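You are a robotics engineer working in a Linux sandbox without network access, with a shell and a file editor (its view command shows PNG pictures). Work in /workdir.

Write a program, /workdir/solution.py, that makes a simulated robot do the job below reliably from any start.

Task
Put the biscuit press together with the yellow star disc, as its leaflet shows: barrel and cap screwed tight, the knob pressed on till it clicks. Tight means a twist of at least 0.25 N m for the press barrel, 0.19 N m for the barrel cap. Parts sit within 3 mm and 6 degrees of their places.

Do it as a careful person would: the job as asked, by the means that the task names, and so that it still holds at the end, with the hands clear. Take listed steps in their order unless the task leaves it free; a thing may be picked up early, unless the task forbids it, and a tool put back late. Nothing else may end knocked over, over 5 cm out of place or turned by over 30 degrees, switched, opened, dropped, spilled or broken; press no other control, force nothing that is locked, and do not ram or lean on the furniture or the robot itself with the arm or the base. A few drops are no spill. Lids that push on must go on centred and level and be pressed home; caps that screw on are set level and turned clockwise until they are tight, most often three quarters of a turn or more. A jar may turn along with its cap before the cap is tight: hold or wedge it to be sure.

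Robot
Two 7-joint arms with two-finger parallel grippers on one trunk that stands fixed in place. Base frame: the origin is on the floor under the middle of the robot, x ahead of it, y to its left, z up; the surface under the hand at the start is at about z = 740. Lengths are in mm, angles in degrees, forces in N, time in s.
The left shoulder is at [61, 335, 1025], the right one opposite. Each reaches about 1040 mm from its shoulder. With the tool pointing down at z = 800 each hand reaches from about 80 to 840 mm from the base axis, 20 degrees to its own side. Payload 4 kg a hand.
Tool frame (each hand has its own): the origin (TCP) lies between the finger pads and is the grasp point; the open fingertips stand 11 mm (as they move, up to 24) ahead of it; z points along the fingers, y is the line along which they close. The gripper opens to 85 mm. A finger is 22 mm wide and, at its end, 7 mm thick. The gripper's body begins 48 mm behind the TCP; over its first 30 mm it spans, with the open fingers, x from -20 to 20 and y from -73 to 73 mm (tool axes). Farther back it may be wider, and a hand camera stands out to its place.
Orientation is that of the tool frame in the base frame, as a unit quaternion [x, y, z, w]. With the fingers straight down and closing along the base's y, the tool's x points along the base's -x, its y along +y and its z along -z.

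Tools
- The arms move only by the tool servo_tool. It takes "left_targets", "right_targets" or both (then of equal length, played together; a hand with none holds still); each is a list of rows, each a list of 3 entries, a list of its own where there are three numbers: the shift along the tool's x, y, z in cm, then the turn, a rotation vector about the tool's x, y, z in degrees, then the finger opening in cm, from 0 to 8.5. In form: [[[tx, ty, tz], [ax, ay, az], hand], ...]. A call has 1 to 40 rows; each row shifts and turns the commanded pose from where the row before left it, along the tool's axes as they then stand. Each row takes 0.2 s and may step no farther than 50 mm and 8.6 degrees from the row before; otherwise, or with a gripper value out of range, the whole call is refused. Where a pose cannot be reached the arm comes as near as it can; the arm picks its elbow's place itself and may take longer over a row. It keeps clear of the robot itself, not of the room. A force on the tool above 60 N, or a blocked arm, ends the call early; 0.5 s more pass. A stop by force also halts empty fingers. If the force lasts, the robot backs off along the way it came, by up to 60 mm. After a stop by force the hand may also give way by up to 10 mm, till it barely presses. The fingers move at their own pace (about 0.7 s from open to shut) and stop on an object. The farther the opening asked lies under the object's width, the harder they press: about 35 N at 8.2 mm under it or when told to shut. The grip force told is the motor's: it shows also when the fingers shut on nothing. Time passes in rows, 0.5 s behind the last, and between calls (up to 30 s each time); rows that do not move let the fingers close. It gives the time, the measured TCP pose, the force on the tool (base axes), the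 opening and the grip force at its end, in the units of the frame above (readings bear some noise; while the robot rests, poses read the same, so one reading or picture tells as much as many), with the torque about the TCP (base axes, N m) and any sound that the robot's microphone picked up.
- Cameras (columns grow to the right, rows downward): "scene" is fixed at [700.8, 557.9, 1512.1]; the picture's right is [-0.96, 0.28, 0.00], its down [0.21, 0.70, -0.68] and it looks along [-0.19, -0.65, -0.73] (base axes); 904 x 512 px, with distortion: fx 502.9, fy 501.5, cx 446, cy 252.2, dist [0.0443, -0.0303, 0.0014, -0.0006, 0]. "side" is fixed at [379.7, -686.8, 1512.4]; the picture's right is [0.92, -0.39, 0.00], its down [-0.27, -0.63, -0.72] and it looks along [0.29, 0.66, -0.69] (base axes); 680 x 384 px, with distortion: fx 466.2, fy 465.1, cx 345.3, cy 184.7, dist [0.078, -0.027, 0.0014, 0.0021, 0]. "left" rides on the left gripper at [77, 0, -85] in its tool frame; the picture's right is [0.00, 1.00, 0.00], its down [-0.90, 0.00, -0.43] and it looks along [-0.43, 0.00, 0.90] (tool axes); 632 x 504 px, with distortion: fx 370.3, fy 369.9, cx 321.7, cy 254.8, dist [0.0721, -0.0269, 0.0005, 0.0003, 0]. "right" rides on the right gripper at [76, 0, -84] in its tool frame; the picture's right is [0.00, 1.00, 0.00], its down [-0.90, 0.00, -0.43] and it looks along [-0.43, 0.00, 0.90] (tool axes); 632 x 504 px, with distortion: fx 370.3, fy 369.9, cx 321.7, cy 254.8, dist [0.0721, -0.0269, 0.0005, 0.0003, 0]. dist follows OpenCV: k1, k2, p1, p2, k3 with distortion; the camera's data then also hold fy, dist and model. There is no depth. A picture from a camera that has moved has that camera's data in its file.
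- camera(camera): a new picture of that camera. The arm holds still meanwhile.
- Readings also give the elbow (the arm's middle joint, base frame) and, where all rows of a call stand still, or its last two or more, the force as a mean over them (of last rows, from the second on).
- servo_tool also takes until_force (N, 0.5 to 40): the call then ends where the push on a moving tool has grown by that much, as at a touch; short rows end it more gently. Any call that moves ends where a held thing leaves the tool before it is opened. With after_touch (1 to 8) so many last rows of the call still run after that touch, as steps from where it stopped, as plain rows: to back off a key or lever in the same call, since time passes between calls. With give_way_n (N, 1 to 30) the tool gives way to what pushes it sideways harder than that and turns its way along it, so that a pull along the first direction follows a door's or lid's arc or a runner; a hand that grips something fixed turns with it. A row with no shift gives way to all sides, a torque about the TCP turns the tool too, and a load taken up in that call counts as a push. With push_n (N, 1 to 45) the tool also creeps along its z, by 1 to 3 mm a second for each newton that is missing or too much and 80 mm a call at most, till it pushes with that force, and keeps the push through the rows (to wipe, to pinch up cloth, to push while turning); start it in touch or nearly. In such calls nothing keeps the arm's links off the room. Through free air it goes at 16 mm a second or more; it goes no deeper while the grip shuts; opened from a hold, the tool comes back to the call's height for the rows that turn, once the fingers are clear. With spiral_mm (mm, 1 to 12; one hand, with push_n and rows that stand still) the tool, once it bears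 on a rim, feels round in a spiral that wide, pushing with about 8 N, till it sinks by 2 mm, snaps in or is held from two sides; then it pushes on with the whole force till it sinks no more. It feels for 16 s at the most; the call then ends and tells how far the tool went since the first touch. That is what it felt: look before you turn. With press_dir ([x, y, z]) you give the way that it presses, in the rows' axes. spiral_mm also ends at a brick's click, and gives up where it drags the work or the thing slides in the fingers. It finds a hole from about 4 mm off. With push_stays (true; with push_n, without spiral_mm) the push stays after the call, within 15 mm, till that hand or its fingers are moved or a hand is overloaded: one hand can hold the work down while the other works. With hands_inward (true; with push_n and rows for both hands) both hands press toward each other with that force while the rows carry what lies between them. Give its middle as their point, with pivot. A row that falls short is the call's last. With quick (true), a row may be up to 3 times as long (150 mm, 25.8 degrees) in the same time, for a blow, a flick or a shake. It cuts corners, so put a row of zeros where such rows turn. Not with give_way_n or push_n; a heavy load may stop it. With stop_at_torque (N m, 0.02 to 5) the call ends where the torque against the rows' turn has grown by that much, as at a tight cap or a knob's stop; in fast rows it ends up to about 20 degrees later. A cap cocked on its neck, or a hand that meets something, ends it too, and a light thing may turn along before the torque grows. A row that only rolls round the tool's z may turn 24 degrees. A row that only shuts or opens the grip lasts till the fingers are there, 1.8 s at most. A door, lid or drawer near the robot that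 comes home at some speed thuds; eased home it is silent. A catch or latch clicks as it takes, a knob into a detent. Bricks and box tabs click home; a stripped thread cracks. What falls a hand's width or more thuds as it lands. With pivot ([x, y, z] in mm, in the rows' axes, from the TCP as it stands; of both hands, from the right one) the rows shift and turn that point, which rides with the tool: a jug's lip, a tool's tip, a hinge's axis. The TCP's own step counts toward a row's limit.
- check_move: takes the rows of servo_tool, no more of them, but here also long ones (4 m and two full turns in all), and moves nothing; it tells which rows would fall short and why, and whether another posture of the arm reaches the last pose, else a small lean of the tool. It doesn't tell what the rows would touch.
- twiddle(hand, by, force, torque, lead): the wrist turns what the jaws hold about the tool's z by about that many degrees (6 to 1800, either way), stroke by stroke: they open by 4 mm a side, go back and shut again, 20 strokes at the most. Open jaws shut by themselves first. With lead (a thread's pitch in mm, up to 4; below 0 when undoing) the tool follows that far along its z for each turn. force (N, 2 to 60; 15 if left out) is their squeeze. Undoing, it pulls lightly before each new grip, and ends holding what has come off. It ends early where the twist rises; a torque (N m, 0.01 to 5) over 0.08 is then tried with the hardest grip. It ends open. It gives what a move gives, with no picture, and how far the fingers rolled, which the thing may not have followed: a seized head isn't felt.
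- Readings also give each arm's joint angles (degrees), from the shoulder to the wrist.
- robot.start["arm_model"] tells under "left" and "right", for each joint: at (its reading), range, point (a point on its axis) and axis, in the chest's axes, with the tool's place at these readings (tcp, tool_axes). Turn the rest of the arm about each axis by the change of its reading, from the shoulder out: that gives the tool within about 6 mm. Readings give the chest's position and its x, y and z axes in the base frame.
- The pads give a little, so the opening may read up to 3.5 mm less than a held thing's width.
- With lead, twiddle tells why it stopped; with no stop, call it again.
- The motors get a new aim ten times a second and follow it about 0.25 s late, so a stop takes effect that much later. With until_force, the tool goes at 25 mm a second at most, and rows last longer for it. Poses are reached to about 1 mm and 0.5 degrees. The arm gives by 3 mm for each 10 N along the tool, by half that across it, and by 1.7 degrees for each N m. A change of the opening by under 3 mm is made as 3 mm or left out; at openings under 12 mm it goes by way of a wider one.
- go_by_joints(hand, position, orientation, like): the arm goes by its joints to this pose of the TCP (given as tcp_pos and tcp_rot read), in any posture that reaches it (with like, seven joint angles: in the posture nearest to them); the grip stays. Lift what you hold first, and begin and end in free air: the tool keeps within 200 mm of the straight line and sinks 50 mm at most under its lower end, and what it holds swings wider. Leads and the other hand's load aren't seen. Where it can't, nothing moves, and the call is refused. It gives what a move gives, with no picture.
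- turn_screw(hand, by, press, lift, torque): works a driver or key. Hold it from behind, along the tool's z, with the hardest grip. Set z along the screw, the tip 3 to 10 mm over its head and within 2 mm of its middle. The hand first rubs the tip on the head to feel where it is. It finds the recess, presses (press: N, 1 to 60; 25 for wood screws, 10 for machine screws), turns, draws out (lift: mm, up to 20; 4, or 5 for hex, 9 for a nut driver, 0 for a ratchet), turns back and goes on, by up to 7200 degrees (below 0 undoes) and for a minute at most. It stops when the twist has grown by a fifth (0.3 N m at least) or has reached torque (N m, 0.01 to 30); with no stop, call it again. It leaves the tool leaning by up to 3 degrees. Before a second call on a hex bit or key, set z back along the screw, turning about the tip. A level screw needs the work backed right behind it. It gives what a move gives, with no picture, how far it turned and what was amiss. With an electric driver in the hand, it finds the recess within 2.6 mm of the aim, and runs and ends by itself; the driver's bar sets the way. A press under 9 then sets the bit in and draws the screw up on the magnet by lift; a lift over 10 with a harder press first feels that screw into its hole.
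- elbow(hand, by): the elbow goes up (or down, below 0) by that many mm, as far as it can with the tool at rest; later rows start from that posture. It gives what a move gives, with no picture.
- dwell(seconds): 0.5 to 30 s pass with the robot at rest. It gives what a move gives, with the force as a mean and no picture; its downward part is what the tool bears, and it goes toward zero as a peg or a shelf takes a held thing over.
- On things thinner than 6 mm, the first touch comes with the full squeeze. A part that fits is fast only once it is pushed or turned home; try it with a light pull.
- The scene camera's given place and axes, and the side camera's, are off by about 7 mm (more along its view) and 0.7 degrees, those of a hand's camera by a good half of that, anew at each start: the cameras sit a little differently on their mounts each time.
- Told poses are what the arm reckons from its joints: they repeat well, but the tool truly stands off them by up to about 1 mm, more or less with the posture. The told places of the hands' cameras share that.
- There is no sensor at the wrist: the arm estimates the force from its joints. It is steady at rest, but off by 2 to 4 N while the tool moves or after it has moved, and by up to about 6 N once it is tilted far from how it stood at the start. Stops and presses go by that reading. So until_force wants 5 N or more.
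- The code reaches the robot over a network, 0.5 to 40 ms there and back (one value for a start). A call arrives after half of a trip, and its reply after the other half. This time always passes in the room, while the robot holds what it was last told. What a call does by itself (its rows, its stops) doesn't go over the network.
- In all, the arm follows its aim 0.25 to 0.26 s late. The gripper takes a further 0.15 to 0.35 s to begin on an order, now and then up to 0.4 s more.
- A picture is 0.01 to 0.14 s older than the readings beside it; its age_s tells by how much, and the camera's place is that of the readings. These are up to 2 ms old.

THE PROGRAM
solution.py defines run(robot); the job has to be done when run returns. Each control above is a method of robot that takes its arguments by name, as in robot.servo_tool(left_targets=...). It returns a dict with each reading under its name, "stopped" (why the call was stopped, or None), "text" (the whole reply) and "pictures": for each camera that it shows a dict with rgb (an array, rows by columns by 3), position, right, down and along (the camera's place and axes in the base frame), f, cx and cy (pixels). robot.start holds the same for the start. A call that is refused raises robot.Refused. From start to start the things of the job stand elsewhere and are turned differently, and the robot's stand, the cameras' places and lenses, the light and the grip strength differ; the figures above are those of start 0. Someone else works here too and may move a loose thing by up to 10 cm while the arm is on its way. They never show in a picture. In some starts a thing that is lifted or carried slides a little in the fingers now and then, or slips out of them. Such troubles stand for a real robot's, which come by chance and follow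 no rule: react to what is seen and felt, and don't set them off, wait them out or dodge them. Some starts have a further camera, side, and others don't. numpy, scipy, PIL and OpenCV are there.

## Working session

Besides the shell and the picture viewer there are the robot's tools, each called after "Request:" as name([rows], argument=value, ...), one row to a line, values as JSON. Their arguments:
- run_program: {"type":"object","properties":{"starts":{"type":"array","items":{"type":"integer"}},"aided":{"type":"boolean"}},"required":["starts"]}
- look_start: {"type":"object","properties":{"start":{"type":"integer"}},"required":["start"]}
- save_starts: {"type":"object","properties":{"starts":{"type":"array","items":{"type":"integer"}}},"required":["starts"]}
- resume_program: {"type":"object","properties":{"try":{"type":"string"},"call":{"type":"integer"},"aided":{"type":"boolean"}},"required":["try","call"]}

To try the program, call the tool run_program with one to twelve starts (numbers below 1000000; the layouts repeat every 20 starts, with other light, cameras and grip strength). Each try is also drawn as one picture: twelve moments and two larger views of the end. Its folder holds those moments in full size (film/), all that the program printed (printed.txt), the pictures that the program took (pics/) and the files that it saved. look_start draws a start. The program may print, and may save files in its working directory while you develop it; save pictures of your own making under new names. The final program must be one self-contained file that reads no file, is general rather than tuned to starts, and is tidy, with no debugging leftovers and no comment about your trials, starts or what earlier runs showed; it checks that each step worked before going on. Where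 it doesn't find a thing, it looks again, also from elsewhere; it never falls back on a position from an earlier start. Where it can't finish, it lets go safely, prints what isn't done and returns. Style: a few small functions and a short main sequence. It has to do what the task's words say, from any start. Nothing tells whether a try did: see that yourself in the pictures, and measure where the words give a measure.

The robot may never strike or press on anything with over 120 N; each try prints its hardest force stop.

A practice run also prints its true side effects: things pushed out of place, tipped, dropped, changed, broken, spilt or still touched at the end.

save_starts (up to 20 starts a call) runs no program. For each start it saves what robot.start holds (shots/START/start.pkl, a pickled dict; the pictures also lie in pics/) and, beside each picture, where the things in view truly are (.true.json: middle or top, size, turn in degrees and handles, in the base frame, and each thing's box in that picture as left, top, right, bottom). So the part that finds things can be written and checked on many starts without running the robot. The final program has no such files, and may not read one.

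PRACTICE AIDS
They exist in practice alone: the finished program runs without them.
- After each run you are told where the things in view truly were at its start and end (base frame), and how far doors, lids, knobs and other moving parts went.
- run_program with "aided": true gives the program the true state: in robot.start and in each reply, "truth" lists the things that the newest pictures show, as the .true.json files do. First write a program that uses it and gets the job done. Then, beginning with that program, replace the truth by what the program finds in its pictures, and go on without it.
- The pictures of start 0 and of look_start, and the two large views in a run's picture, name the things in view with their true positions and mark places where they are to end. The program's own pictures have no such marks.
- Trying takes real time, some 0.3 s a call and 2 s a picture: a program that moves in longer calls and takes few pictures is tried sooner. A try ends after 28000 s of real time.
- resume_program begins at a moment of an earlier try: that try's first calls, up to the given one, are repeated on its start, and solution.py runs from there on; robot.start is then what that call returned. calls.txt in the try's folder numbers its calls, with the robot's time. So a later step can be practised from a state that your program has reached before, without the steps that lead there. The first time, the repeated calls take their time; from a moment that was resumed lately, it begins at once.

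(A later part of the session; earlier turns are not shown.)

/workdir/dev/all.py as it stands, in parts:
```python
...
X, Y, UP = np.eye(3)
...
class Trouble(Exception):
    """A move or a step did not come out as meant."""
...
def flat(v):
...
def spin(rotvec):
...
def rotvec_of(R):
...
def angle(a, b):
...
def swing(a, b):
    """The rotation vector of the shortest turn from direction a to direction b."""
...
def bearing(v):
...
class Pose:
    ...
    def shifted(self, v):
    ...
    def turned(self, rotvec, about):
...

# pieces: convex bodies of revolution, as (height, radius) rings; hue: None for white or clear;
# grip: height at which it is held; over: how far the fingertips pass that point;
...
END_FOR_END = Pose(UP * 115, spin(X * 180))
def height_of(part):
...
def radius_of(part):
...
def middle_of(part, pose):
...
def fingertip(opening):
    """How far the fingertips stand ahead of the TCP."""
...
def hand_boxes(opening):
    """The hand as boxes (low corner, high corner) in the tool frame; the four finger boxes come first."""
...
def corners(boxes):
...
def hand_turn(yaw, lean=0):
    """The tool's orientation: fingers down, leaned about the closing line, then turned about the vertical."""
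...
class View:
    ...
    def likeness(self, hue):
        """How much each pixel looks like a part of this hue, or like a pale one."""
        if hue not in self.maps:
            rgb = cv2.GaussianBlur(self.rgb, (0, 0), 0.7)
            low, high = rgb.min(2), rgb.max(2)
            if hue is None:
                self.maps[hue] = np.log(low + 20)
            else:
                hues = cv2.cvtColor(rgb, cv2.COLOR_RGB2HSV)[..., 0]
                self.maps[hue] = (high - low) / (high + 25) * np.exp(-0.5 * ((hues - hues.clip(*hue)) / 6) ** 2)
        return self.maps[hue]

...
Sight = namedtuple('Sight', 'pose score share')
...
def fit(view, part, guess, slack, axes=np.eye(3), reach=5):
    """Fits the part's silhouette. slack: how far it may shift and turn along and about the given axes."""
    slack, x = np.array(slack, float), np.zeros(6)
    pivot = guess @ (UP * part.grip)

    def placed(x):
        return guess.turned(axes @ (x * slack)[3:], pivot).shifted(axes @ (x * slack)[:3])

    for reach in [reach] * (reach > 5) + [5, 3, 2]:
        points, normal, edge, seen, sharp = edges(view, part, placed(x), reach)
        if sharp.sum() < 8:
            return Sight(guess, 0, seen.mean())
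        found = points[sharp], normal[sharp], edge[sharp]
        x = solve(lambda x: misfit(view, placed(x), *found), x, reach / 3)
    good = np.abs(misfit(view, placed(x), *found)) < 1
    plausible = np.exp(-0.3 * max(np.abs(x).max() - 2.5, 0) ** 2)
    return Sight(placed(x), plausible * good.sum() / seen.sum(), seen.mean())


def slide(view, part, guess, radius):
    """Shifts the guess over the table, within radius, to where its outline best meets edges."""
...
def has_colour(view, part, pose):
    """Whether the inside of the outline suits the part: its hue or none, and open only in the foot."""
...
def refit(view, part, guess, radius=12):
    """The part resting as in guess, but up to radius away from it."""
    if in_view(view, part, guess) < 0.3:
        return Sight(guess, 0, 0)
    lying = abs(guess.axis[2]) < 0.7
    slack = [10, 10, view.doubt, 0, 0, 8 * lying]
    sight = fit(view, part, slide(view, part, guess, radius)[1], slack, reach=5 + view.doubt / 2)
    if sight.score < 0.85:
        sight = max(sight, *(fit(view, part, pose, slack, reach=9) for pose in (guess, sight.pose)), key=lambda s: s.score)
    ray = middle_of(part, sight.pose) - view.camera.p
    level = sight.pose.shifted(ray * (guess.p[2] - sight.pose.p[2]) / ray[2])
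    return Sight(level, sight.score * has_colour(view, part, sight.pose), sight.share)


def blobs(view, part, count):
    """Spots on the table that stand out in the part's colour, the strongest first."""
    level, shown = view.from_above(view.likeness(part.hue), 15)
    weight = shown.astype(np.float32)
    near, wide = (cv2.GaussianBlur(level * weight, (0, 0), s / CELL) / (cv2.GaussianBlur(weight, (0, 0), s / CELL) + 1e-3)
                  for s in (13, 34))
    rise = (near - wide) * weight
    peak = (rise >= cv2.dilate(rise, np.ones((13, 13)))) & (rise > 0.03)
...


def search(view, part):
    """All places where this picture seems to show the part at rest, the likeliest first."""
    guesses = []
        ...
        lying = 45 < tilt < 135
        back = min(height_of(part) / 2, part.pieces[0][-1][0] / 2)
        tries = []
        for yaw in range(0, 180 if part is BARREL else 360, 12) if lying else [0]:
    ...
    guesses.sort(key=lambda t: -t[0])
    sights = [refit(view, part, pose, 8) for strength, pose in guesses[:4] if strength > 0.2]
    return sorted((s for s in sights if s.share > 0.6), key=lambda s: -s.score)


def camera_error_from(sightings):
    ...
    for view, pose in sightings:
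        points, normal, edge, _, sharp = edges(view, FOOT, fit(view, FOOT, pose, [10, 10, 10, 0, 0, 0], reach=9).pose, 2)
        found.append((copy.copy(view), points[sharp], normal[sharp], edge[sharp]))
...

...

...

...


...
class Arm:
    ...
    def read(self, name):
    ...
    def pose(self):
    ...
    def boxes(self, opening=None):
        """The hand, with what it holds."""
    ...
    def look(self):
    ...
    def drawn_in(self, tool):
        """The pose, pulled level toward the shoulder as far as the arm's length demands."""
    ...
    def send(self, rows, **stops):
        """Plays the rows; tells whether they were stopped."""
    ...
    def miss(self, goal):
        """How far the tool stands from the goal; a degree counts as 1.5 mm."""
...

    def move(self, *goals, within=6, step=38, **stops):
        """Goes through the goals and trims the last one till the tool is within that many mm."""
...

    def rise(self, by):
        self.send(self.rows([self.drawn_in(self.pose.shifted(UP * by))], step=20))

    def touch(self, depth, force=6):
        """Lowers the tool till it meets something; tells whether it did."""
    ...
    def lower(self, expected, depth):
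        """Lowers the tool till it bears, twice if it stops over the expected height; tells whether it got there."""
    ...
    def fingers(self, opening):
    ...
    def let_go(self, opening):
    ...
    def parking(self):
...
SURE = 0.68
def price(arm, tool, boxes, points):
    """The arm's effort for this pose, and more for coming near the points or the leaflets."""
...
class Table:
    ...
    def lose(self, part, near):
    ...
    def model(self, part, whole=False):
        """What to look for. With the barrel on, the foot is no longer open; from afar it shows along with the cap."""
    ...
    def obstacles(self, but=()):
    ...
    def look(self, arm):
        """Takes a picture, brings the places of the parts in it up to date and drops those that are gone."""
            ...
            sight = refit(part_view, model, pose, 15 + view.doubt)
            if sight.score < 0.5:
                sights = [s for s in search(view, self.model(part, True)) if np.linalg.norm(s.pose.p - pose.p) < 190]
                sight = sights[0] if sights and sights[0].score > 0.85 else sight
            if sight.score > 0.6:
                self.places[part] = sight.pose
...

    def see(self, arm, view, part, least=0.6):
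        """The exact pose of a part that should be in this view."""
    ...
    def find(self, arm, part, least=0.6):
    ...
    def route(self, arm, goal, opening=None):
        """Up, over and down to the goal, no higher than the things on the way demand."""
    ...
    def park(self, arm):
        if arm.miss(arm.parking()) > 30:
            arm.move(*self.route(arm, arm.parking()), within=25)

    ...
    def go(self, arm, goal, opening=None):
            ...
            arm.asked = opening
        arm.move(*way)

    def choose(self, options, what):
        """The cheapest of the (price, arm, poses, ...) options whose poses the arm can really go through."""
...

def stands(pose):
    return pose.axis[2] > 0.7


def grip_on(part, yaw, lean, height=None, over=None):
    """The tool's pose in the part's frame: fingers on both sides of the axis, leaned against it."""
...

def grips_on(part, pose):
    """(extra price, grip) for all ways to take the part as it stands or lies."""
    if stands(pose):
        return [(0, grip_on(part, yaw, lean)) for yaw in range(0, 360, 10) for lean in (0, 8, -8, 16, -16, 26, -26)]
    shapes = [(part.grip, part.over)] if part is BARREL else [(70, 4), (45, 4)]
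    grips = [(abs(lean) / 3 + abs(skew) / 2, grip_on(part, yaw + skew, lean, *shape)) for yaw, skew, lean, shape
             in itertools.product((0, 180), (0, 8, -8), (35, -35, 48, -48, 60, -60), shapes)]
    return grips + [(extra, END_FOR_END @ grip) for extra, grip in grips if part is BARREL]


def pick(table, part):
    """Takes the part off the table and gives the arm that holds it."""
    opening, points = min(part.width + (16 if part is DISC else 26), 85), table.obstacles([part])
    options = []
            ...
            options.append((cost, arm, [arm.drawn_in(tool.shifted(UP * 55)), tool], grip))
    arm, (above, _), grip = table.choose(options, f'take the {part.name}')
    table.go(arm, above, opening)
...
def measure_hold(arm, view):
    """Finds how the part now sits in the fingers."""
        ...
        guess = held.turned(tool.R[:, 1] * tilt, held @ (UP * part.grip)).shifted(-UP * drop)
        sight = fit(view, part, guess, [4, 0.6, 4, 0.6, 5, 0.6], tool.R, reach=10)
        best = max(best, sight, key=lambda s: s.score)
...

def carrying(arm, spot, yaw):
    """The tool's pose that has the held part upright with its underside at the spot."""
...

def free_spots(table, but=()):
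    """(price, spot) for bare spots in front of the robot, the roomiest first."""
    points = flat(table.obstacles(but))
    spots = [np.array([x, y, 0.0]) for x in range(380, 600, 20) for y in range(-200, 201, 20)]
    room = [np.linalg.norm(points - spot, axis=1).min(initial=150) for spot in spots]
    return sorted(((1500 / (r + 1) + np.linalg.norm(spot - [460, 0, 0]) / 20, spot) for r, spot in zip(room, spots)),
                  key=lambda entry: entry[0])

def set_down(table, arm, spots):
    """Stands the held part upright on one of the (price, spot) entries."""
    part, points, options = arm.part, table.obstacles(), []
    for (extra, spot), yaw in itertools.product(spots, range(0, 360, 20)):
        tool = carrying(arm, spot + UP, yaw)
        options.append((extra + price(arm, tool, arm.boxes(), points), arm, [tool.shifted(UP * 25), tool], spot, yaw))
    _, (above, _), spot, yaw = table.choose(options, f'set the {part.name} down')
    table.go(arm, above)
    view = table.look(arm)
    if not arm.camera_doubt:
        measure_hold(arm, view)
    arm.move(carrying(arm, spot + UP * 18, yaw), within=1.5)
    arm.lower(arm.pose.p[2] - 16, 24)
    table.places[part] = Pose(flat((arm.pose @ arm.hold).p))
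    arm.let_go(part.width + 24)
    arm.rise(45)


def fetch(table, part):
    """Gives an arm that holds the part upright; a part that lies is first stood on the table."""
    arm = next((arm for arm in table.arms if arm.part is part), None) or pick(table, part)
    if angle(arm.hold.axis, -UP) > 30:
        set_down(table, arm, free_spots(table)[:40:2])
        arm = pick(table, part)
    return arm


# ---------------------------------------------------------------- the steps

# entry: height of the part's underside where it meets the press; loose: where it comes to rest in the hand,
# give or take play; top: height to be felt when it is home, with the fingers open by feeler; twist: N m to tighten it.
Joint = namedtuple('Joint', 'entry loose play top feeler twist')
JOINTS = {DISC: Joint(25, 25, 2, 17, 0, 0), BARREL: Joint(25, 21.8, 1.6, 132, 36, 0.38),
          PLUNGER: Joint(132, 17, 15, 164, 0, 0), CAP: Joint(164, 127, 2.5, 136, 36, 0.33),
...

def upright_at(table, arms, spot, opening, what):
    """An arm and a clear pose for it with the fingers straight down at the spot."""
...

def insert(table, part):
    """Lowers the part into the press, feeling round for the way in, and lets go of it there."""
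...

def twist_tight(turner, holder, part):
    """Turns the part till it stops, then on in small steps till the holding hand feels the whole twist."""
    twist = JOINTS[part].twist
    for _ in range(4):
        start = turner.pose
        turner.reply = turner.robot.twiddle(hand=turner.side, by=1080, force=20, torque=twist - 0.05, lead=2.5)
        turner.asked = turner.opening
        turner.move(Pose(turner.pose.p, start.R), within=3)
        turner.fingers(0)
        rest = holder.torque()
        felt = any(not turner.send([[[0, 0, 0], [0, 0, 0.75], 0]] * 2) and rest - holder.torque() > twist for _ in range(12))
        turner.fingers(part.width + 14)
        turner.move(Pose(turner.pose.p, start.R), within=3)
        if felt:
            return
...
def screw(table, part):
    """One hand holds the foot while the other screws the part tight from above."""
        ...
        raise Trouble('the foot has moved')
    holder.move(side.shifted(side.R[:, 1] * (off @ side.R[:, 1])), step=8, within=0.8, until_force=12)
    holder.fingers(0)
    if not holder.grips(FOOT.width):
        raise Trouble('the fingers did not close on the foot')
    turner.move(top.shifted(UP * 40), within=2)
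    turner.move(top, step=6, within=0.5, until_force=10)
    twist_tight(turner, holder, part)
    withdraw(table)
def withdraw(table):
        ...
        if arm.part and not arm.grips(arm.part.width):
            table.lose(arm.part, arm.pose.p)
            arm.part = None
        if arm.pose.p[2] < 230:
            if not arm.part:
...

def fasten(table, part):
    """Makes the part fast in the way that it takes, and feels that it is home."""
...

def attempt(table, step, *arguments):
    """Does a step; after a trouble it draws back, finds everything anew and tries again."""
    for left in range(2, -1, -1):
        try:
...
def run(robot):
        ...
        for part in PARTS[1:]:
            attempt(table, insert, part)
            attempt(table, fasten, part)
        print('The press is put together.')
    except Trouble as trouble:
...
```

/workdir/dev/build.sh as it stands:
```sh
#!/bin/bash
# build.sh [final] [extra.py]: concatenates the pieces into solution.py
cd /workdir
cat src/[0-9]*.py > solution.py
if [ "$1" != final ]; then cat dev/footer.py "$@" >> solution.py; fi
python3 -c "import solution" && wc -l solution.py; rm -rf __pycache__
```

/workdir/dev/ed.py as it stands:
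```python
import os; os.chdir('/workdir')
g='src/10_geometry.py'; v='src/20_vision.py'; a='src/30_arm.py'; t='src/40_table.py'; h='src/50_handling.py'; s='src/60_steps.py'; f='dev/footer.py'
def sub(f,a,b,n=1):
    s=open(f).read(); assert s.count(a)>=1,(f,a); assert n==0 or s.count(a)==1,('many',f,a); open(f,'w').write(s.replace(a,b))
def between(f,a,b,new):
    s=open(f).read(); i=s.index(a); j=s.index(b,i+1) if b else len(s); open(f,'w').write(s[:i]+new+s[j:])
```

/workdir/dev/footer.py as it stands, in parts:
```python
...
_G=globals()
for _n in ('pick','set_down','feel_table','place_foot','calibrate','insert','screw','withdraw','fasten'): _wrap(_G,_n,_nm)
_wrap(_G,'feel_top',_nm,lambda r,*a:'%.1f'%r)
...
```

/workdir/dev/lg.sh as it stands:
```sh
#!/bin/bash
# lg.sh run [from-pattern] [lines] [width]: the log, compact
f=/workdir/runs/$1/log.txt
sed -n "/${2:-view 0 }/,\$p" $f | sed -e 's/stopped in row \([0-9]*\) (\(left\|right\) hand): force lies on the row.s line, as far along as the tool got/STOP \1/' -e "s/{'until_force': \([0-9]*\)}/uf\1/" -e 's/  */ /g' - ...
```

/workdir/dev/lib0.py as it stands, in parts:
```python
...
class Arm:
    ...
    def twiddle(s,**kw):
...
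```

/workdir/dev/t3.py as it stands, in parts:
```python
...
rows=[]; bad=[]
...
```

Request:
run_program(starts=[104], aided=true)

```text
start 104: the program ran to its end; ended at 107 s after 73 calls; force stops 0; side effects: none; picture: runs/018_start104/film.png
truly, at the start (base frame, mm): biscuit press foot middle [548.0, 57.0, 752.0], turned -12.0 degrees; yellow star disc middle [724.0, -247.0, 761.0], turned 89.0 degrees; press plunger middle [583.0, -164.0, 813.0], turned -11.0 degrees; press barrel middle [794.0, -111.0, 763.0], turned 96.0 degrees; barrel cap middle [697.0, -60.0, 750.0], turned -38.0 degrees; plunger knob middle [771.0, 234.0, 754.0], turned 5.0 degrees; pink flower disc middle [646.0, -246.0, 761.0], turned 89.0 degrees; disc rest middle [724.0, -247.0, 749.0], turned 179.0 degrees; pressing block middle [580.0, 385.0, 752.0], turned 90.0 degrees; green clover disc middle [802.0, -248.0, 761.0], turned 89.0 degrees
truly, at the end (base frame, mm): biscuit press foot middle [548.0, 57.0, 752.0], turned -12.0 degrees; yellow star disc middle [724.0, -247.0, 761.0], turned 89.0 degrees; press plunger middle [583.0, -164.0, 813.0], turned -11.0 degrees; press barrel middle [794.0, -111.0, 763.0], turned 96.0 degrees; barrel cap middle [697.0, -60.0, 750.0], turned -38.0 degrees; plunger knob middle [771.0, 234.0, 754.0], turned 5.0 degrees; pressing block middle [580.0, 385.0, 752.0], turned 90.0 degrees; strainer plate middle [590.0, 490.0, 748.0], turned 90.0 degrees; pink flower disc middle [646.0, -246.0, 761.0], turned 89.0 degrees; pressing block middle [670.0, 385.0, 752.0], turned 90.0 degrees
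[0.1, 0.2, -0.5] [0.2, 0.3, 0.7] [0.2, 0.2, -0.4] [-0.6, -0.6, -0.5] [0.2, 0.3, 0.6] [0.2, 0.1, -0.4] down [-0.0, 0.0, -0.2] [0.4, -0.2, -0.8] 0.23
[0.3, -0.5, 1.0] [-0.1, 1.0, -0.5] [0.0, -0.6, 0.3] [-0.5, 0.6, -0.6] [0.3, -0.2, 0.6] [0.4, 0.2, -0.5] down [0.5, 0.3, -0.7] [-0.2, 0.1, -1.3] 0.11
[0.5, -0.5, 0.4] [-0.1, -0.0, -0.8] [0.7, 0.7, 0.4] [-0.1, 0.2, 0.2] [-0.1, 0.2, 0.2] [0.7, -0.7, -1.0] down [0.3, -0.7, -0.5] [0.3, -0.8, -1.0] 0.47
[-0.7, 0.3, -0.9] [0.3, -0.8, 0.7] [-0.6, -0.1, -0.1] [-0.1, 0.6, -0.4] [0.9, -0.0, 0.8] [-0.5, -0.0, -0.2] down [-0.5, 0.2, -0.4] [-0.5, -0.1, -1.3] 0.11
[-0.6, -0.1, 0.3] [-0.4, 0.1, 0.1] [1.0, 0.3, 0.1] [-0.4, 0.0, 0.1] [-0.4, 0.0, 0.0] [0.4, -0.6, 0.1] down [0.7, -0.4, 0.0] [0.7, -0.6, -1.0] 0.36
[-0.2, 0.2, 0.6] [1.0, -0.0, -0.2] [-0.4, -0.9, 0.2] [-0.5, 0.5, 0.1] [0.2, -0.1, -0.3] [-0.1, -0.0, 0.4] down [-0.1, 0.2, -0.6] [-0.1, 0.3, -0.9] 0.41
[-0.3, 0.8, 0.2] [0.3, -0.9, 0.2] [0.0, 0.5, -0.6] [0.2, 0.4, 0.3] [-0.7, -0.4, 0.4] [0.8, -0.2, -0.6] down [0.8, -0.1, -0.4] [0.5, -0.6, -1.2] 0.16
[-0.0, -0.3, 0.1] [0.3, 0.6, -0.2] [-0.1, 0.3, 0.7] [-0.4, -0.2, -0.1] [-0.5, -0.4, -0.3] [0.1, -0.1, -0.5] down [1.0, 0.4, 0.0] [0.9, 0.0, -0.2] 0.11
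t=107 calls=73 views=0 cpu=0
```

```bash
cd /workdir; cat > dev/exp.py <<'E'
def _run(robot):
    table=Table(robot); arm=table.arms[1]; rng=np.random.default_rng(0)
    table.arms[0].move(table.arms[0].parking())
    def shift(v,n=1,**k):
        r=[[list(arm.pose.R.T@v/10/n),[0,0,0],8.5]]*n+[[[0,0,0],[0,0,0],8.5]]
        arm.send(r,**k)
    for i in range(12):
        goal=Pose([rng.uniform(400,520),rng.uniform(-60,100),230],hand_turn(rng.uniform(-160,-40)))
        arm.move(goal.shifted(flat(goal.R@[-20,65,0])+UP*13)); arm.move(goal,within=6)
        out=[i%4,(arm.pose.p-goal.p).round(1).tolist()]
        for k in range(6):
            if i%4==0: shift(0.4*(goal.p-arm.pose.p))
            if i%4==1: goal=goal.shifted(-UP*2); shift(flat(0.4*(goal.p-arm.pose.p))-UP*2)
            if i%4==2: shift(X*0.2)
            if i%4==3: shift(0*X) if k<2 else shift(Y*0.2)
            out.append((arm.pose.p-goal.p).round(1).tolist())
        print(*out,'%.2f'%angle(arm.pose.axis,-UP))
E
dev/build.sh dev/exp.py
```

```text
1223 solution.py
```

Request:
run_program(starts=[104], aided=true)

```text
start 104: the program ran to its end; ended at 113 s after 97 calls; force stops 0; side effects: none; picture: runs/019_start104/film.png
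truly, at the start (base frame, mm): biscuit press foot middle [548.0, 57.0, 752.0], turned -12.0 degrees; yellow star disc middle [724.0, -247.0, 761.0], turned 89.0 degrees; press plunger middle [583.0, -164.0, 813.0], turned -11.0 degrees; press barrel middle [794.0, -111.0, 763.0], turned 96.0 degrees; barrel cap middle [697.0, -60.0, 750.0], turned -38.0 degrees; plunger knob middle [771.0, 234.0, 754.0], turned 5.0 degrees; pink flower disc middle [646.0, -246.0, 761.0], turned 89.0 degrees; disc rest middle [724.0, -247.0, 749.0], turned 179.0 degrees; pressing block middle [580.0, 385.0, 752.0], turned 90.0 degrees; green clover disc middle [802.0, -248.0, 761.0], turned 89.0 degrees
truly, at the end (base frame, mm): biscuit press foot middle [548.0, 57.0, 752.0], turned -12.0 degrees; yellow star disc middle [724.0, -247.0, 761.0], turned 89.0 degrees; press plunger middle [583.0, -164.0, 813.0], turned -11.0 degrees; press barrel middle [794.0, -111.0, 763.0], turned 96.0 degrees; barrel cap middle [697.0, -60.0, 750.0], turned -38.0 degrees; plunger knob middle [771.0, 234.0, 754.0], turned 5.0 degrees; pressing block middle [580.0, 385.0, 752.0], turned 90.0 degrees; pink flower disc middle [646.0, -246.0, 761.0], turned 89.0 degrees; strainer plate middle [590.0, 490.0, 748.0], turned 90.0 degrees; disc rest middle [724.0, -247.0, 749.0], turned 179.0 degrees; pressing block middle [670.0, 385.0, 752.0], turned 90.0 degrees
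0 [-0.3, 0.1, -0.4] [-0.2, -0.2, 0.0] [-0.2, -0.2, -0.1] [0.3, 0.5, 0.6] [0.3, 0.5, 0.8] [0.3, 0.4, -0.2] [-0.4, -0.4, -0.4] 0.11
1 [0.5, 0.2, 0.0] [-0.3, 0.3, -0.5] [-0.2, 0.4, 0.3] [-0.1, 0.4, 0.2] [-0.1, 0.2, 0.1] [-0.1, 0.2, 0.1] [0.7, -0.6, 0.1] 0.00
2 [-0.8, -0.3, 1.1] [-0.6, -0.4, 1.0] [-0.6, -0.4, 1.1] [-0.6, -0.4, 1.1] [0.2, 0.6, 0.7] [1.1, -0.5, 0.8] [1.0, -0.5, 0.8] 0.36
3 [-0.9, -0.0, 0.3] [-0.7, -0.2, -0.2] [-0.6, -0.2, -0.1] [-0.2, 0.2, -0.2] [-0.2, 0.2, 0.0] [-0.2, 0.2, -0.1] [-0.2, 0.2, 0.0] 0.23
0 [0.9, -0.8, -1.0] [-0.3, 0.1, 0.3] [-0.2, 0.1, 0.2] [-0.2, 0.1, 0.2] [0.7, -0.5, -1.0] [-0.1, 0.0, 0.4] [0.0, 0.0, 0.2] 0.00
1 [0.7, -0.8, 0.0] [0.4, -0.5, 0.1] [0.5, -0.5, 0.3] [-0.5, 0.2, 0.1] [-0.3, 0.3, -0.4] [-0.1, 0.4, 0.5] [0.7, -0.4, 0.1] 0.16
2 [-1.0, 0.8, 0.0] [-0.5, 0.8, 0.3] [-0.5, 0.8, 0.5] [0.3, 0.1, 0.2] [0.2, 0.1, 0.2] [1.0, 0.9, 0.3] [1.0, 0.8, 0.3] 0.11
3 [-0.2, -0.1, 0.2] [0.1, -0.1, -0.2] [0.1, -0.1, -0.1] [0.1, -0.1, -0.1] [0.1, -0.1, -0.1] [0.1, -0.1, -0.1] [-0.9, 0.6, 0.0] 0.26
0 [-0.9, -0.2, 0.5] [-0.7, -0.1, 0.4] [0.7, 0.1, 0.1] [0.7, 0.1, 0.2] [-0.5, 0.0, 0.5] [-0.5, 0.0, 0.4] [0.1, -0.7, 0.3] 0.41
1 [0.4, -0.7, 0.8] [0.6, -0.4, 0.4] [0.8, -0.4, -0.1] [0.5, -0.1, 0.4] [0.6, -0.4, 0.2] [-0.4, 0.3, 0.3] [-0.3, 0.4, 0.0] 0.36
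2 [0.3, 0.4, -0.4] [0.2, 0.4, -0.5] [0.2, 0.4, -0.5] [0.2, 0.4, -0.5] [1.6, 0.4, -0.6] [1.7, 0.4, -0.5] [1.7, 0.4, -0.5] 0.34
3 [0.1, 0.2, -0.5] [0.3, 0.0, -0.3] [0.3, 0.0, -0.4] [0.3, 0.0, -0.4] [0.0, 1.3, -0.4] [0.0, 1.2, -0.3] [0.0, 1.3, -0.3] 0.11
t=113 calls=97 views=0 cpu=0
```

```bash
cd /workdir; dev/lg.sh 017_start105 '> insert cap' 130 330 | grep -E "twidd|dwell|=|>|STOP|heard|uf" | cut -c1-330 | sed 's/J \[[-0-9 ]*\]//' ; grep -E "TROUBLE|lose|measure_hold barrel" runs/017_start105/log.txt | cut -c1-220; grep -o "fingers rolled.*" runs/017_start105/log.txt
```

```text
 414.3 c225 > insert cap
 414.3 c225 > pick cap
 416.6 c228 = see cap [480.4 -23.1 0. ] score 0.99 share 1.00 err [ 1.4 -1.1 0. ] true [479.0, -22.0, 750.0] tilt 0 yaw -105.0
 419.6 c230 . L 7 uf10 [480.2 -22.7 21.1] yaw 110 lean 0.4 w 83.5 F [-0.5, 1.3, 0.1]  
 419.6 c231 = see cap [480. -23.1 0. ] score 0.94 share 1.00 err [ 1. -1.1 0. ] true [479.0, -22.0, 750.0] tilt 0 yaw -105.0
 426.3 c237 > measure_hold 
 426.3 c237 = measure_hold cap moved [-2.3 -0.9 0.4] (underside [-2.4 -0.9 0.4]) turned [-0.1 -0.7 0. ] scores 0.98 err [ 1. -1.3 -0.1] true [429.0, 153.0, 938.0] tilt 0 yaw -95.0
 426.3 c237 = see foot [383.3 100.5 0. ] score 0.82 share 1.00 err [ 1.3 -1.5 0.2] true [382.0, 102.0, 752.0] tilt 0 yaw -55.0
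 428.7 c239 . L 3 uf10 [383.8 98.9 188.7] yaw 120 lean 0.9 w 56.0 F [0.6, 1.1, 0.4]  
 429.6 c240 . L 2 uf10 [383.4 97.8 188.6] yaw 120 lean 0.9 w 56.0 F [0.3, 0.9, 0.7]  
 430.6 c241 . L 2 uf10 [383.8 98.3 188.5] yaw 120 lean 1.3 w 56.0 F [-0.6, 1.7, 1.0]  
 436.7 c242 . L 31 uf6 [384.5 98. 152.4] yaw 120 lean 1.3 w 56.0 F [0.5, 1.1, 0.2]  STOP 28
 438.3 c243 . L 7 uf6 [384.2 98.3 150.5] yaw 120 lean 1.3 w 56.0 F [-0.3, 1.7, -0.1]  STOP 5
 442.3 c247 > fasten cap
 442.3 c247 > screw cap
 447.9 c251 = see foot [384. 99.3 0. ] score 1.00 share 0.65 err [ 1. -1.7 0.2] true [383.0, 101.0, 752.0] tilt 0 yaw -55.0
 451.6 c253 = see foot [381.1 101. 0. ] score 0.91 share 1.00 err [-1.9 0. 0.2] true [383.0, 101.0, 752.0] tilt 0 yaw -55.0
 455.0 c254 . R 10 uf12 [391.1 88.8 24.3] yaw -50 lean 66.0 w 76.0 F [1.8, -0.3, -0.5]  
 455.9 c255 . R 2 uf12 [392.2 88.4 23.8] yaw -50 lean 66.2 w 76.0 F [1.3, 0.9, -0.3]  
 456.8 c256 . R 2 uf12 [390.4 88.8 23.7] yaw -50 lean 65.8 w 76.0 F [1.0, 2.0, -0.6]  
 462.6 c260 . L 8 uf10 [383.8 99. 142.7] yaw 175 lean 0.3 w 76.3 F [-0.5, 1.1, 0.5]  
 463.5 c261 . L 2 uf10 [384. 99. 142.9] yaw 175 lean 0.2 w 76.3 F [-0.5, 1.8, -0.7]  
 464.4 c262 . L 2 uf10 [384.3 99.8 142.7] yaw 175 lean 0.5 w 76.3 F [-0.1, 2.2, 0.1]  
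 521.6 c263 . L twidd 0 {'by': 1080, 'force': 20, 'torque': 0.28, 'lead': 2.5} [382.4 99.5 137.4] yaw 59 lean 0.8 w 71.3 F [0.3, 3.1, -0.3]  fingers rolled: 700.0 | strokes: 6 | stopped: the twist at the wrist rose to the torque asked for
 529.1 c267 dwell T [-0.07, -0.12, 0.02] [-0.07, -0.19, 0.46] F [-0.2, 1.9, 2.3] [-1.6, 2.2, 2.3] 
 531.0 c269 dwell T [-0.07, -0.02, 0.25] [-0.06, -0.15, 0.16] F [0.3, 2.7, 3.1] [-1.9, 1.9, 2.2] 
 533.0 c271 dwell T [-0.03, -0.1, 0.37] [-0.06, -0.16, 0.15] F [-0.5, 2.2, 3.0] [-1.9, 2.0, 2.3] 
 534.9 c273 dwell T [-0.06, 0.02, 0.35] [-0.08, -0.16, 0.12] F [-0.6, 2.5, 2.9] [-1.9, 1.9, 2.3] 
 537.6 c276 > withdraw 
 544.6 c282 > feel_top cap
 550.6 c286 = see foot [384.1 99.3 0. ] score 0.95 share 0.65 err [ 2.1 -1.7 0.2] true [382.0, 101.0, 752.0] tilt 0 yaw -55.0
 561.6 c290 . L 40 uf6 [383.7 99.2 159.5] yaw 120 lean 0.2 w 36.0 F [0.5, 1.1, 1.0]  STOP 37
 563.1 c291 = feel_top 0.9
 563.1 c291 > insert knob
 563.1 c291 > pick knob
 569.5 c295 = see knob [ 732.7 -197.8 0. ] score 0.97 share 1.00 err [-0.3 -0.8 0.2] true [733.0, -197.0, 754.0] tilt 0 yaw -58.0
 572.5 c297 . R 7 uf10 [ 731.3 -197.5 33.9] yaw -10 lean 8.0 w 62.1 F [3.0, -0.7, 3.7]  
 572.5 c298 = see knob [ 732. -197.7 0. ] score 0.72 share 1.00 err [-1. -0.7 0.2] true [733.0, -197.0, 754.0] tilt 0 yaw -58.0
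 580.0 c304 > measure_hold 
 580.0 c304 = measure_hold knob moved [-1.3 0.2 2.3] (underside [-1.8 0.2 2.3]) turned [ 0. -1.3 0. ] scores 0.90 err [ 0.2 -2.1 -2.3] true [447.0, 78.0, 944.0] tilt 0 yaw -138.0
 580.0 c304 = see foot [382.6 99.6 0. ] score 0.99 share 0.67 err [ 0.6 -1.4 0.2] true [382.0, 101.0, 752.0] tilt 0 yaw -55.0
 583.4 c307 . R 3 uf10 [382.3 101.5 203.2] yaw -90 lean 6.3 w 35.7 F [1.4, 1.6, 2.2]  
 584.3 c308 . R 2 uf10 [383.3 101.3 203.1] yaw -90 lean 6.4 w 35.7 F [1.2, -0.9, 1.5]  
 585.2 c309 . R 2 uf10 [382.2 101.7 203. ] yaw -90 lean 6.8 w 35.7 F [1.0, -0.7, 0.2]  
 588.3 c310 . R 12 uf6 [381.9 102.3 189.6] yaw -90 lean 6.8 w 35.7 F [0.1, -1.8, 3.6]  STOP 12
 592.5 c314 > fasten knob
 592.5 c314 > feel_top knob
 594.0 c317 = see foot [382. 99. 0.] score 0.96 share 0.53 err [ 0. -2. 0.2] true [382.0, 101.0, 752.0] tilt 0 yaw -55.0
 601.4 c321 . R 23 uf6 [382.4 99.5 208.4] yaw -90 lean 0.2 w 0.0 F [0.8, -0.9, 4.1]  STOP 20
 602.8 c322 . R 6 uf6 [382.5 99.9 208.4] yaw -90 lean 0.2 w 0.0 F [1.1, -0.3, 3.6]  STOP 4
 606.1 c323 . R 22 uf26 [382.7 100. 207.4] yaw -90 lean 0.6 w 0.0 F [0.9, -0.5, 4.2]  heard: snap | STOP 14
 607.4 c324 = feel_top 0.0
 169.9 c102      = lose LOST barrel [ 546.2 -170.3   23.4]
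 169.9 c102      TROUBLE in see the barrel is not seen where it was
 181.5 c111    = lose LOST knob [ 731.3 -199.5    0. ]
 205.9 c127      = measure_hold barrel moved [0.7 0.2 0.6] (underside [ 0.2 -1.  -0.3]) turned [ 0.3 -0.6  0.6] scores 0.89 err [-0.5  0.2 -0.1] true [561.0, 140.0, 823.0] tilt 0 yaw -145.0
 227.1 c144    = measure_hold barrel moved [ 0.3 -0.  -0.2] (underside [ 0.6  0.4 -0.2]) turned [-0.2  0.1 -0. ] scores 0.93 err [-0.8 -0.2 -1. ] true [315.0, 82.0, 848.0] tilt 1 yaw -126.0
fingers rolled: 720.0 | strokes: 7 | stopped: the twist at the wrist rose to the torque asked for
fingers rolled: 700.0 | strokes: 6 | stopped: the twist at the wrist rose to the torque asked for
```

```bash
cd /workdir; PYTHONPATH=dev python3 - <<'E'
from ed import *
between(g,"# pieces: convex","PARTS = ","""# hue: None for white or clear; pieces: convex bodies of revolution, as (height, radius) rings;
# grip: height at which it is held; over: how far the fingertips pass that point;
# seat: height of its underside in the finished press; rests: (tilt, height) of the ways it can lie.
TEAL, YELLOW, ORANGE = (160, 200), (47, 66), (12, 26)
Part = namedtuple('Part', 'name hue pieces width grip over seat rests')
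FOOT = Part('foot', TEAL, (((0, 28.75), (24.4, 28.75)),), 57.6, 12, 8, 0, ((0, 0),))
DISC = Part('yellow disc', YELLOW, (((0, 23.55), (4.4, 23.55)),), 46.3, 3.2, 2, 12, ((0, 19), (0, 0)))
BARREL = Part('barrel', None, (((0, 22.4), (1.2, 23.4), (113.8, 23.4), (115, 22.4)),),
              46.5, 102, 10, 17, ((90, 23.4), (0, 0)))
PLUNGER = Part('plunger', None, (((0, 19.7), (9.7, 19.7)), ((10, 5), (136, 5)), ((136, 3.8), (147, 3.8))),
               10, 131, 8, 17, ((0, 0), (96.5, 20.5)))
CAP = Part('cap', TEAL, (((0, 28.4), (12.6, 28.4), (14, 27)), ((14, 10), (20, 10))),
           56.8, 7, 5, 122, ((0, 0), (180, 20), (90, 28.4)))
KNOB = Part('knob', ORANGE, (((0, 12), (14, 12)), ((12, 13), (14, 17), (17, 18), (24, 18), (28.5, 14))),
            35.6, 21, 10, 154, ((0, 0), (180, 28.5), (71, 11.3), (90, 18)))
""")
# ---- vision
sub(v,"""                self.maps[hue] = (high - low) / (high + 25) * np.exp(-0.5 * ((hues - hues.clip(*hue)) / 6) ** 2)
""","""                strength = np.minimum((high - low) / (high + 25), 0.5)
                self.maps[hue] = strength * np.exp(-0.5 * ((hues - hues.clip(*hue)) / 6) ** 2)
""")
sub(v,"for reach in [reach] * (reach > 5) + [5, 3, 2]:","for reach in [r for r in (18, 9, 5, 3, 2) if r <= reach]:")
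between(v,"    slack = [10, 10, view.doubt","def blobs","""    slack, near = [10, 10, view.doubt + 0.8, 0, 0, 8 * lying], slide(view, part, guess, radius)[1]
    sight = fit(view, part, near, slack)
    for pose, reach in ((near, 9), (near, 18), (guess, 9)):
        if sight.score < 0.85:
            sight = max(sight, fit(view, part, pose, slack, reach=reach), key=lambda s: s.score)
    way = middle_of(part, sight.pose) - view.camera.p if view.doubt else UP
    level = sight.pose.shifted(way * (guess.p[2] - sight.pose.p[2]) / way[2])
    return Sight(level, sight.score * has_colour(view, part, sight.pose), sight.share)


""")
sub(v,"for strength, pose in guesses[:4] if strength > 0.2]","for strength, pose in guesses[:2 + 2 * len(part.rests)] if strength > 0.2]")
sub(v,"""        back = min(height_of(part) / 2, part.pieces[0][-1][0] / 2)
""","""        back = height_of(part) / 2 if part is not PLUNGER else 5
""")
sub(v,"[10, 10, 10, 0, 0, 0], reach=9).pose","[10, 10, 10, 0, 0, 0], reach=18).pose")
sub(h,"tool.R, reach=10)","tool.R, reach=9)")
sub(t,"""            if sight.score < 0.5:
                sights = [s for s in search(view, self.model(part, True)) if np.linalg.norm(s.pose.p - pose.p) < 190]
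                sight = sights[0] if sights and sights[0].score > 0.85 else sight
""","""            if sight.score < SURE:
                sights = [s for s in search(view, self.model(part, True)) if np.linalg.norm(s.pose.p - pose.p) < 190]
                sight = sights[0] if sights and sights[0].score > 0.85 else sight
""")
# ---- arm
between(a,"    def move(self","    def rise","""    def move(self, *goals, within=3, step=38, **stops):
        \"\"\"Goes through the goals, and for the last one again if it is missed by that many mm.\"\"\"
        for _ in range(2):
            if self.send(self.rows(goals, step), **stops):
                raise Trouble(f'the {self.side} arm was stopped: {self.reply["stopped"]}')
            goals = goals[-1:]
            if not within < self.miss(goals[0]) < 25:
                break
        if self.miss(goals[0]) > 8:
            raise Trouble(f'the {self.side} arm fell short')

    def trim(self, goal, within=0.55):
        \"\"\"The joints move in small jerks: inches on till the tool, or the underside of what it holds, is in place.\"\"\"
        point = self.hold.p if self.part else np.zeros(3)
        for _ in range(8):
            off = goal @ point - self.pose @ point
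            if np.linalg.norm(off * [1, 1, 0.6]) < within:
                break
            self.send(self.rows([self.pose.shifted(off / 2)]))

    def unwind(self, joint):
        \"\"\"Rolls the wrist back to an earlier reading of its last joint.\"\"\"
        by = self.sign * (joint - self.read('joint angles')[6])
        count = int(abs(by) / 20) + 1
        self.send([[[0, 0, 0], [0, 0, by / count], self.asked / 10]] * count)

""")
sub(t,"arm.move(*self.route(arm, arm.parking()), within=25)","arm.move(*self.route(arm, arm.parking()), within=8)")
sub(t,"        arm.move(*way)\n","        arm.move(*way, within=6)\n")
# ---- handling
between(h,"def stands(","def grip_on","")
between(h,"def grips_on(","def pick(","""def grips_on(part, pose):
    \"\"\"(extra price, grip) for all ways to take the part: from its top if it stands, else as near to that as can be.\"\"\"
    if pose.axis[2] > 0.7:
        return [(0, grip_on(part, yaw, lean)) for yaw in range(0, 360, 10) for lean in (0, 8, -8, 16, -16, 26, -26)]
    if pose.axis[2] < -0.7:
        return [(0, grip_on(part, yaw, lean, height_of(part) - 17, 11)) for yaw in range(0, 360, 10) for lean in (135, -135)]
    shapes = {BARREL: [(part.grip, part.over)], PLUNGER: [(70, 4), (45, 4)]}.get(part, [(17, 11)])
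    grips = [(abs(lean) / 3 + abs(skew) / 2, grip_on(part, yaw + skew, lean, *shape)) for yaw, skew, lean, shape
             in itertools.product((0, 180), (0, 8, -8), (35, -35, 48, -48, 60, -60), shapes)]
    return grips + [(extra, END_FOR_END @ grip) for extra, grip in grips if part is BARREL]


""")
between(h,"    arm, (above, _), grip = table.choose(options, f'take","    again = ","""    arm, (above, planned), grip = table.choose(options, f'take the {part.name}')
    table.go(arm, above, opening)
    tool = table.find(arm, part) @ grip
    if arm.miss(tool) > 85 or np.linalg.norm(rotvec_of(planned.R.T @ tool.R)) > 15:
        raise Trouble(f'the {part.name} does not lie as it did')
    arm.move(arm.drawn_in(tool.shifted(UP * 28)))
    arm.move(tool, step=5, until_force=10)
    arm.trim(tool, 0.8)
""")
between(h,"def carrying(","def free_spots","""def carrying(arm, spot, yaw, axis=-UP):
    \"\"\"The tool's pose that has the held part's underside at the spot; upright, unless another axis is asked for.\"\"\"
    R = hand_turn(yaw) @ spin(swing(arm.hold.axis, axis))
    return Pose(spot - R @ arm.hold.p, R)


""")
sub(h,"for x in range(380, 600, 20)","for x in range(400, 620, 20)")
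sub(h,"spot - [460, 0, 0]) / 20","spot - [480, 0, 0]) / 15")
between(h,"def set_down(",None,"""def set_down(table, arm, spots):
    \"\"\"Stands the held part on one of the (price, spot) entries; if it is upside down, on its side for now.\"\"\"
    part, points, options = arm.part, table.obstacles(), []
    upright = arm.hold.axis[2] < 0.3
    axis, z = (-UP, 0) if upright else (X * np.sign(arm.hold.axis[0]), radius_of(part))
    for (extra, spot), yaw in itertools.product(spots, range(0, 360, 20)):
        tool = carrying(arm, spot + UP * (z + 2), yaw, axis)
        options.append((extra + price(arm, tool, arm.boxes(), points), arm, [tool.shifted(UP * 25), tool], spot, yaw))
    _, (above, _), spot, yaw = table.choose(options, f'set the {part.name} down')
    table.go(arm, above)
    view = table.look(arm)
    if not arm.camera_doubt:
        measure_hold(arm, view)
    arm.move(carrying(arm, spot + UP * (z + 18), yaw, axis))
    arm.lower(arm.pose.p[2] - 16, 24)
    pose = arm.pose @ arm.hold
    table.places[part] = Pose(flat(pose.p) + UP * z, spin(UP * bearing(pose.axis)) @ spin(Y * 90 * (not upright)))
    arm.let_go(part.width + 24)
    arm.rise(45)


def fetch(table, part):
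    \"\"\"Gives an arm that holds the part upright; a part that lies is first stood on the table.\"\"\"
    arm = next((arm for arm in table.arms if arm.part is part), None) or pick(table, part)
    for _ in range(4):
        if angle(arm.hold.axis, -UP) < 30:
            return arm
        set_down(table, arm, free_spots(table)[:40:2])
        arm = pick(table, part)
    raise Trouble(f'the {part.name} does not stay upright')


""")
# ---- steps
between(s,"# entry:","def upright_at","""# entry: height of the part's underside where it meets the press; loose: where it comes to rest before it is made fast,
# give or take play; top: height to be felt when it is home, with the fingers open by feeler; twist: N m to tighten it.
Joint = namedtuple('Joint', 'entry loose play top feeler twist')
JOINTS = {DISC: Joint(25, 12, 0, 17, 0, 0), BARREL: Joint(25, 21.8, 1.6, 132, 36, 0.38),
          PLUNGER: Joint(132, 17, 15, 164, 0, 0), CAP: Joint(164, 127, 2.5, 136, 36, 0.32),
          KNOB: Joint(164, 155, 4.5, 183, 0, 0)}
RIM = 25


""")
between(s,"def insert(","def twist_tight","""def feel_in(arm, foot, yaw):
    \"\"\"Lowers the held part into the press, trying spots round its axis till the part goes in.\"\"\"
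    joint = JOINTS[arm.part]
    for hop in [0 * X] + [spin(UP * (a + 20 * r)) @ X * r for r in (1.3, 2.6) for a in range(0, 360, 60)]:
        start = carrying(arm, foot + hop + UP * (joint.entry + 3), yaw)
        arm.move(start, step=5, until_force=10)
        arm.trim(start)
        home = start.p[2] - 3 - (joint.entry - joint.loose)
        if arm.lower(home + joint.play, start.p[2] - home + 4):
            return arm.rise(0.8)
        arm.rise(start.p[2] - arm.pose.p[2])
    raise Trouble(f'the {arm.part.name} does not go in')


def hold_in_mouth(arm, foot, yaw):
    \"\"\"Brings the disc to where it drops into the foot: the fingers don't fit in and stay just over the rim.\"\"\"
    tool = carrying(arm, foot + UP * RIM, yaw)
    tool = tool.shifted(UP * (RIM + 0.5 - (tool @ corners(hand_boxes(DISC.width)))[:, 2].min()))
    arm.move(tool.shifted(UP * 3), step=5, until_force=10)
    arm.trim(tool.shifted(UP * 3), 0.8)
    arm.trim(tool, 0.5)


def insert(table, part):
    \"\"\"Brings the part over the press, sees how it sits in the fingers, lowers it and lets go of it there.\"\"\"
    arm, joint, options = fetch(table, part), JOINTS[part], []
    foot, points = table.places[FOOT].p, table.obstacles([FOOT] + table.fitted)
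    for yaw, side in itertools.product(range(0, 360, 15), (65, -65)):
        home = carrying(arm, foot + UP * joint.loose, yaw)
        aside = carrying(arm, foot + UP * (joint.entry + 25), yaw).shifted(flat(home.R @ [-20, side, 0]))
        cost = price(arm, home, arm.boxes(), points) + price(arm, aside, arm.boxes(), points)
        options.append((cost, arm, [aside, home], yaw))
    _, (aside, _), yaw = table.choose(options, f'bring the {part.name} to the press')
    table.go(arm, aside)
    view = table.look(arm)
    measure_hold(arm, view)
    foot = table.see(arm, view, FOOT).p
    arm.move(carrying(arm, foot + UP * (joint.entry + 12), yaw))
    (hold_in_mouth if part is DISC else feel_in)(arm, foot, yaw)
    arm.let_go(part.width + 14)
    table.fitted.append(part)
    arm.rise(40)


def feel_top(table, part, force=6):
    \"\"\"Presses on the top of the press and tells by how much it stands too high.\"\"\"
    joint = JOINTS[part]
    level = joint.top + fingertip(joint.feeler)
    clear = max(joint.top, 164 * (PLUNGER in table.fitted), RIM) + 40
    arm, tool = upright_at(table, table.arms, table.places[FOOT].p + UP * (clear + 24), 36, 'feel the press')
    table.go(arm, tool, 60)
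    over = Pose(table.find(arm, FOOT).p + UP * (clear + 10), tool.R)
    arm.asked = joint.feeler
    arm.move(over)
    arm.fingers(joint.feeler)
    arm.lower(level + joint.loose - part.seat + 1.2, arm.pose.p[2] - level + 6)
    if force > 6:
        arm.touch(30, force)
    height = arm.pose.p[2] - level
    arm.rise(clear - joint.top)
    return height


def settle(table, part, off):
    \"\"\"Closes the fingers round a part that is caught on the press from three sides, so that it drops in.\"\"\"
    spot = table.places[FOOT].p + UP * max(part.seat + off, RIM + 0.5) + grip_on(part, 0, 0).p
    arm, tool = upright_at(table, table.arms, spot, 76, f'settle the {part.name}')
    table.go(arm, tool.shifted(UP * 50), part.width + 20)
    tool = Pose(table.find(arm, FOOT).p + UP * spot[2], tool.R)
    for turn in (0, 60, -60):
        arm.move(tool.turned(UP * turn, tool.p), step=5, until_force=10)
        arm.trim(tool)
        arm.fingers(part.width - 5)
        arm.fingers(part.width + 20)
    arm.rise(50)


""")
sub(s,"""        start = turner.pose
        turner.reply = turner.robot.twiddle(hand=turner.side, by=1080, force=20, torque=twist - 0.05, lead=2.5)
        turner.asked = turner.opening
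        turner.move(Pose(turner.pose.p, start.R), within=3)
""","""        turner.reply = turner.robot.twiddle(hand=turner.side, by=1200, force=20, torque=twist - 0.05, lead=2.5)
        turner.asked = turner.opening
        turner.unwind(joint)
        turner.move(start)
        turner.trim(start)
""")
sub(s,"    twist = JOINTS[part].twist\n","    twist, start, joint = JOINTS[part].twist, turner.pose, turner.read('joint angles')[6]\n")
sub(s,"""        turner.fingers(part.width + 14)
        turner.move(Pose(turner.pose.p, start.R), within=3)
""","""        turner.fingers(part.width + 14)
        turner.move(start)
""")
sub(s,"""    holder.move(side.shifted(side.R[:, 1] * (off @ side.R[:, 1])), step=8, within=0.8, until_force=12)
""","""    side = side.shifted(side.R[:, 1] * (off @ side.R[:, 1]))
    holder.move(side, step=8, until_force=12)
    holder.trim(side, 0.8)
""")
sub(s,"""    turner.move(top.shifted(UP * 40), within=2)
    turner.move(top, step=6, within=0.5, until_force=10)
""","""    turner.move(top.shifted(UP * 40))
    turner.move(top, step=6, until_force=10)
    turner.trim(top)
""")
sub(s,"""            table.lose(arm.part, arm.pose.p)
            arm.part = None
""","""            spot = flat((arm.pose @ arm.hold).p)
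            if FOOT in table.places and np.linalg.norm(spot - table.places[FOOT].p) < 20:
                table.fitted.append(arm.part)
            else:
                table.lose(arm.part, spot)
            arm.part = None
""")
between(s,"def fasten(","def attempt","""def fit_part(table, part):
    \"\"\"Puts the part in, feels that it sits, makes it fast in the way that it takes and feels that it is home.\"\"\"
    joint = JOINTS[part]
    if part not in table.fitted:
        table.arms[0].clicked = table.arms[1].clicked = False
        insert(table, part)
    off = feel_top(table, part)
    if off < -2.5:
        table.fitted.remove(part)
        table.lose(part, table.places[FOOT].p)
        raise Trouble(f'the {part.name} is not in the press')
    if off > joint.loose - part.seat + 2:
        settle(table, part, off)
        raise Trouble(f'the {part.name} was caught {off:.0f} mm over its place')
    if joint.twist:
        screw(table, part)
    if joint.loose > part.seat and abs(feel_top(table, part, 28 if part is KNOB else 6)) > 2:
        raise Trouble(f'the {part.name} has not gone home')
    if part is KNOB and not any(arm.clicked for arm in table.arms):
        raise Trouble('the knob has not clicked')


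""")
sub(s,"""            attempt(table, insert, part)
            attempt(table, fasten, part)
""","""            attempt(table, fit_part, part)
""")
sub(s,"for left in range(2, -1, -1)","for left in range(4, -1, -1)")
sub(f,"'screw','withdraw','fasten')","'screw','withdraw','fit_part','settle')")
E
dev/build.sh; cd dev; export OMP_NUM_THREADS=1 OPENBLAS_NUM_THREADS=1; python3 t10.py; timeout 500 python3 t3.py
```

```text
1274 solution.py
12 [460.48   1.01   0.  ] refit [462.05  -2.47   0.  ] 1.00 slide [463.12   0.98   0.  ] fit [458.99   2.65  12.24] 0.47 True
16 [461.4   -0.33  -0.  ] refit [462.03  -2.07  -0.  ] 1.00 slide [460.9   -5.25  -0.  ] fit [458.95   3.01  12.88] 1.00 True
17 [462.03  -2.07  -0.  ] refit [465.44   1.15  -0.  ] 0.94 slide [469.55   4.21  -0.  ] fit [458.27   3.21  12.26] 0.96 True
182.56331658363342
foot true [0.97 0.97 0.98 0.98 0.99 0.99 1.   1.   1.   1.   1.   1.   1.   1.   1.   1.   1.   1.   1.   1.   1.   1.   1.   1.   1.   1.   1.   1.  ] 
   false [0.   0.   0.   0.   0.   0.   0.27 0.71]
yellow disc true [0.88 0.89 0.89 0.92 0.93 0.96 0.97 0.98 0.98 0.98 0.98 0.98 1.   1.   1.   1.   1.   1.   1.   1.   1.   1.  ] 
   false [0.72 0.74 0.85 0.86 0.87 0.97 0.98 1.  ]
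barrel true [0.59 0.7  0.76 0.78 0.8  0.81 0.86 0.93 0.95 0.96 0.98 0.98 0.98 0.98 0.99 0.99 1.   1.   1.   1.   1.   1.  ] 
   false [0.58 0.58 0.59 0.61 0.63 0.65 0.7  0.71]
plunger true [0.59 0.78 0.83 0.86 0.91 0.91 0.91 0.93 0.93 0.94 0.94 0.94 0.95 0.97 0.97 0.98 0.98] 
   false [0.68 0.69 0.7  0.71 0.71 0.73 0.74 0.91]
cap true [0.   0.97 0.97 0.97 0.98 0.98 0.98 0.98 0.99 0.99 1.   1.   1.   1.   1.   1.   1.   1.   1.   1.   1.   1.   1.   1.   1.  ] 
   false [0.63 0.63 0.72 0.79 0.85 0.85 0.86 0.99]
knob true [0.63 0.97 0.98 0.98 0.98 1.   1.   1.   1.   1.   1.   1.   1.   1.   1.   1.   1.   1.   1.   1.   1.   1.   1.   1.  ] 
   false [0.56 0.59 0.63 0.63 0.64 0.75 0.83 1.  ]
```

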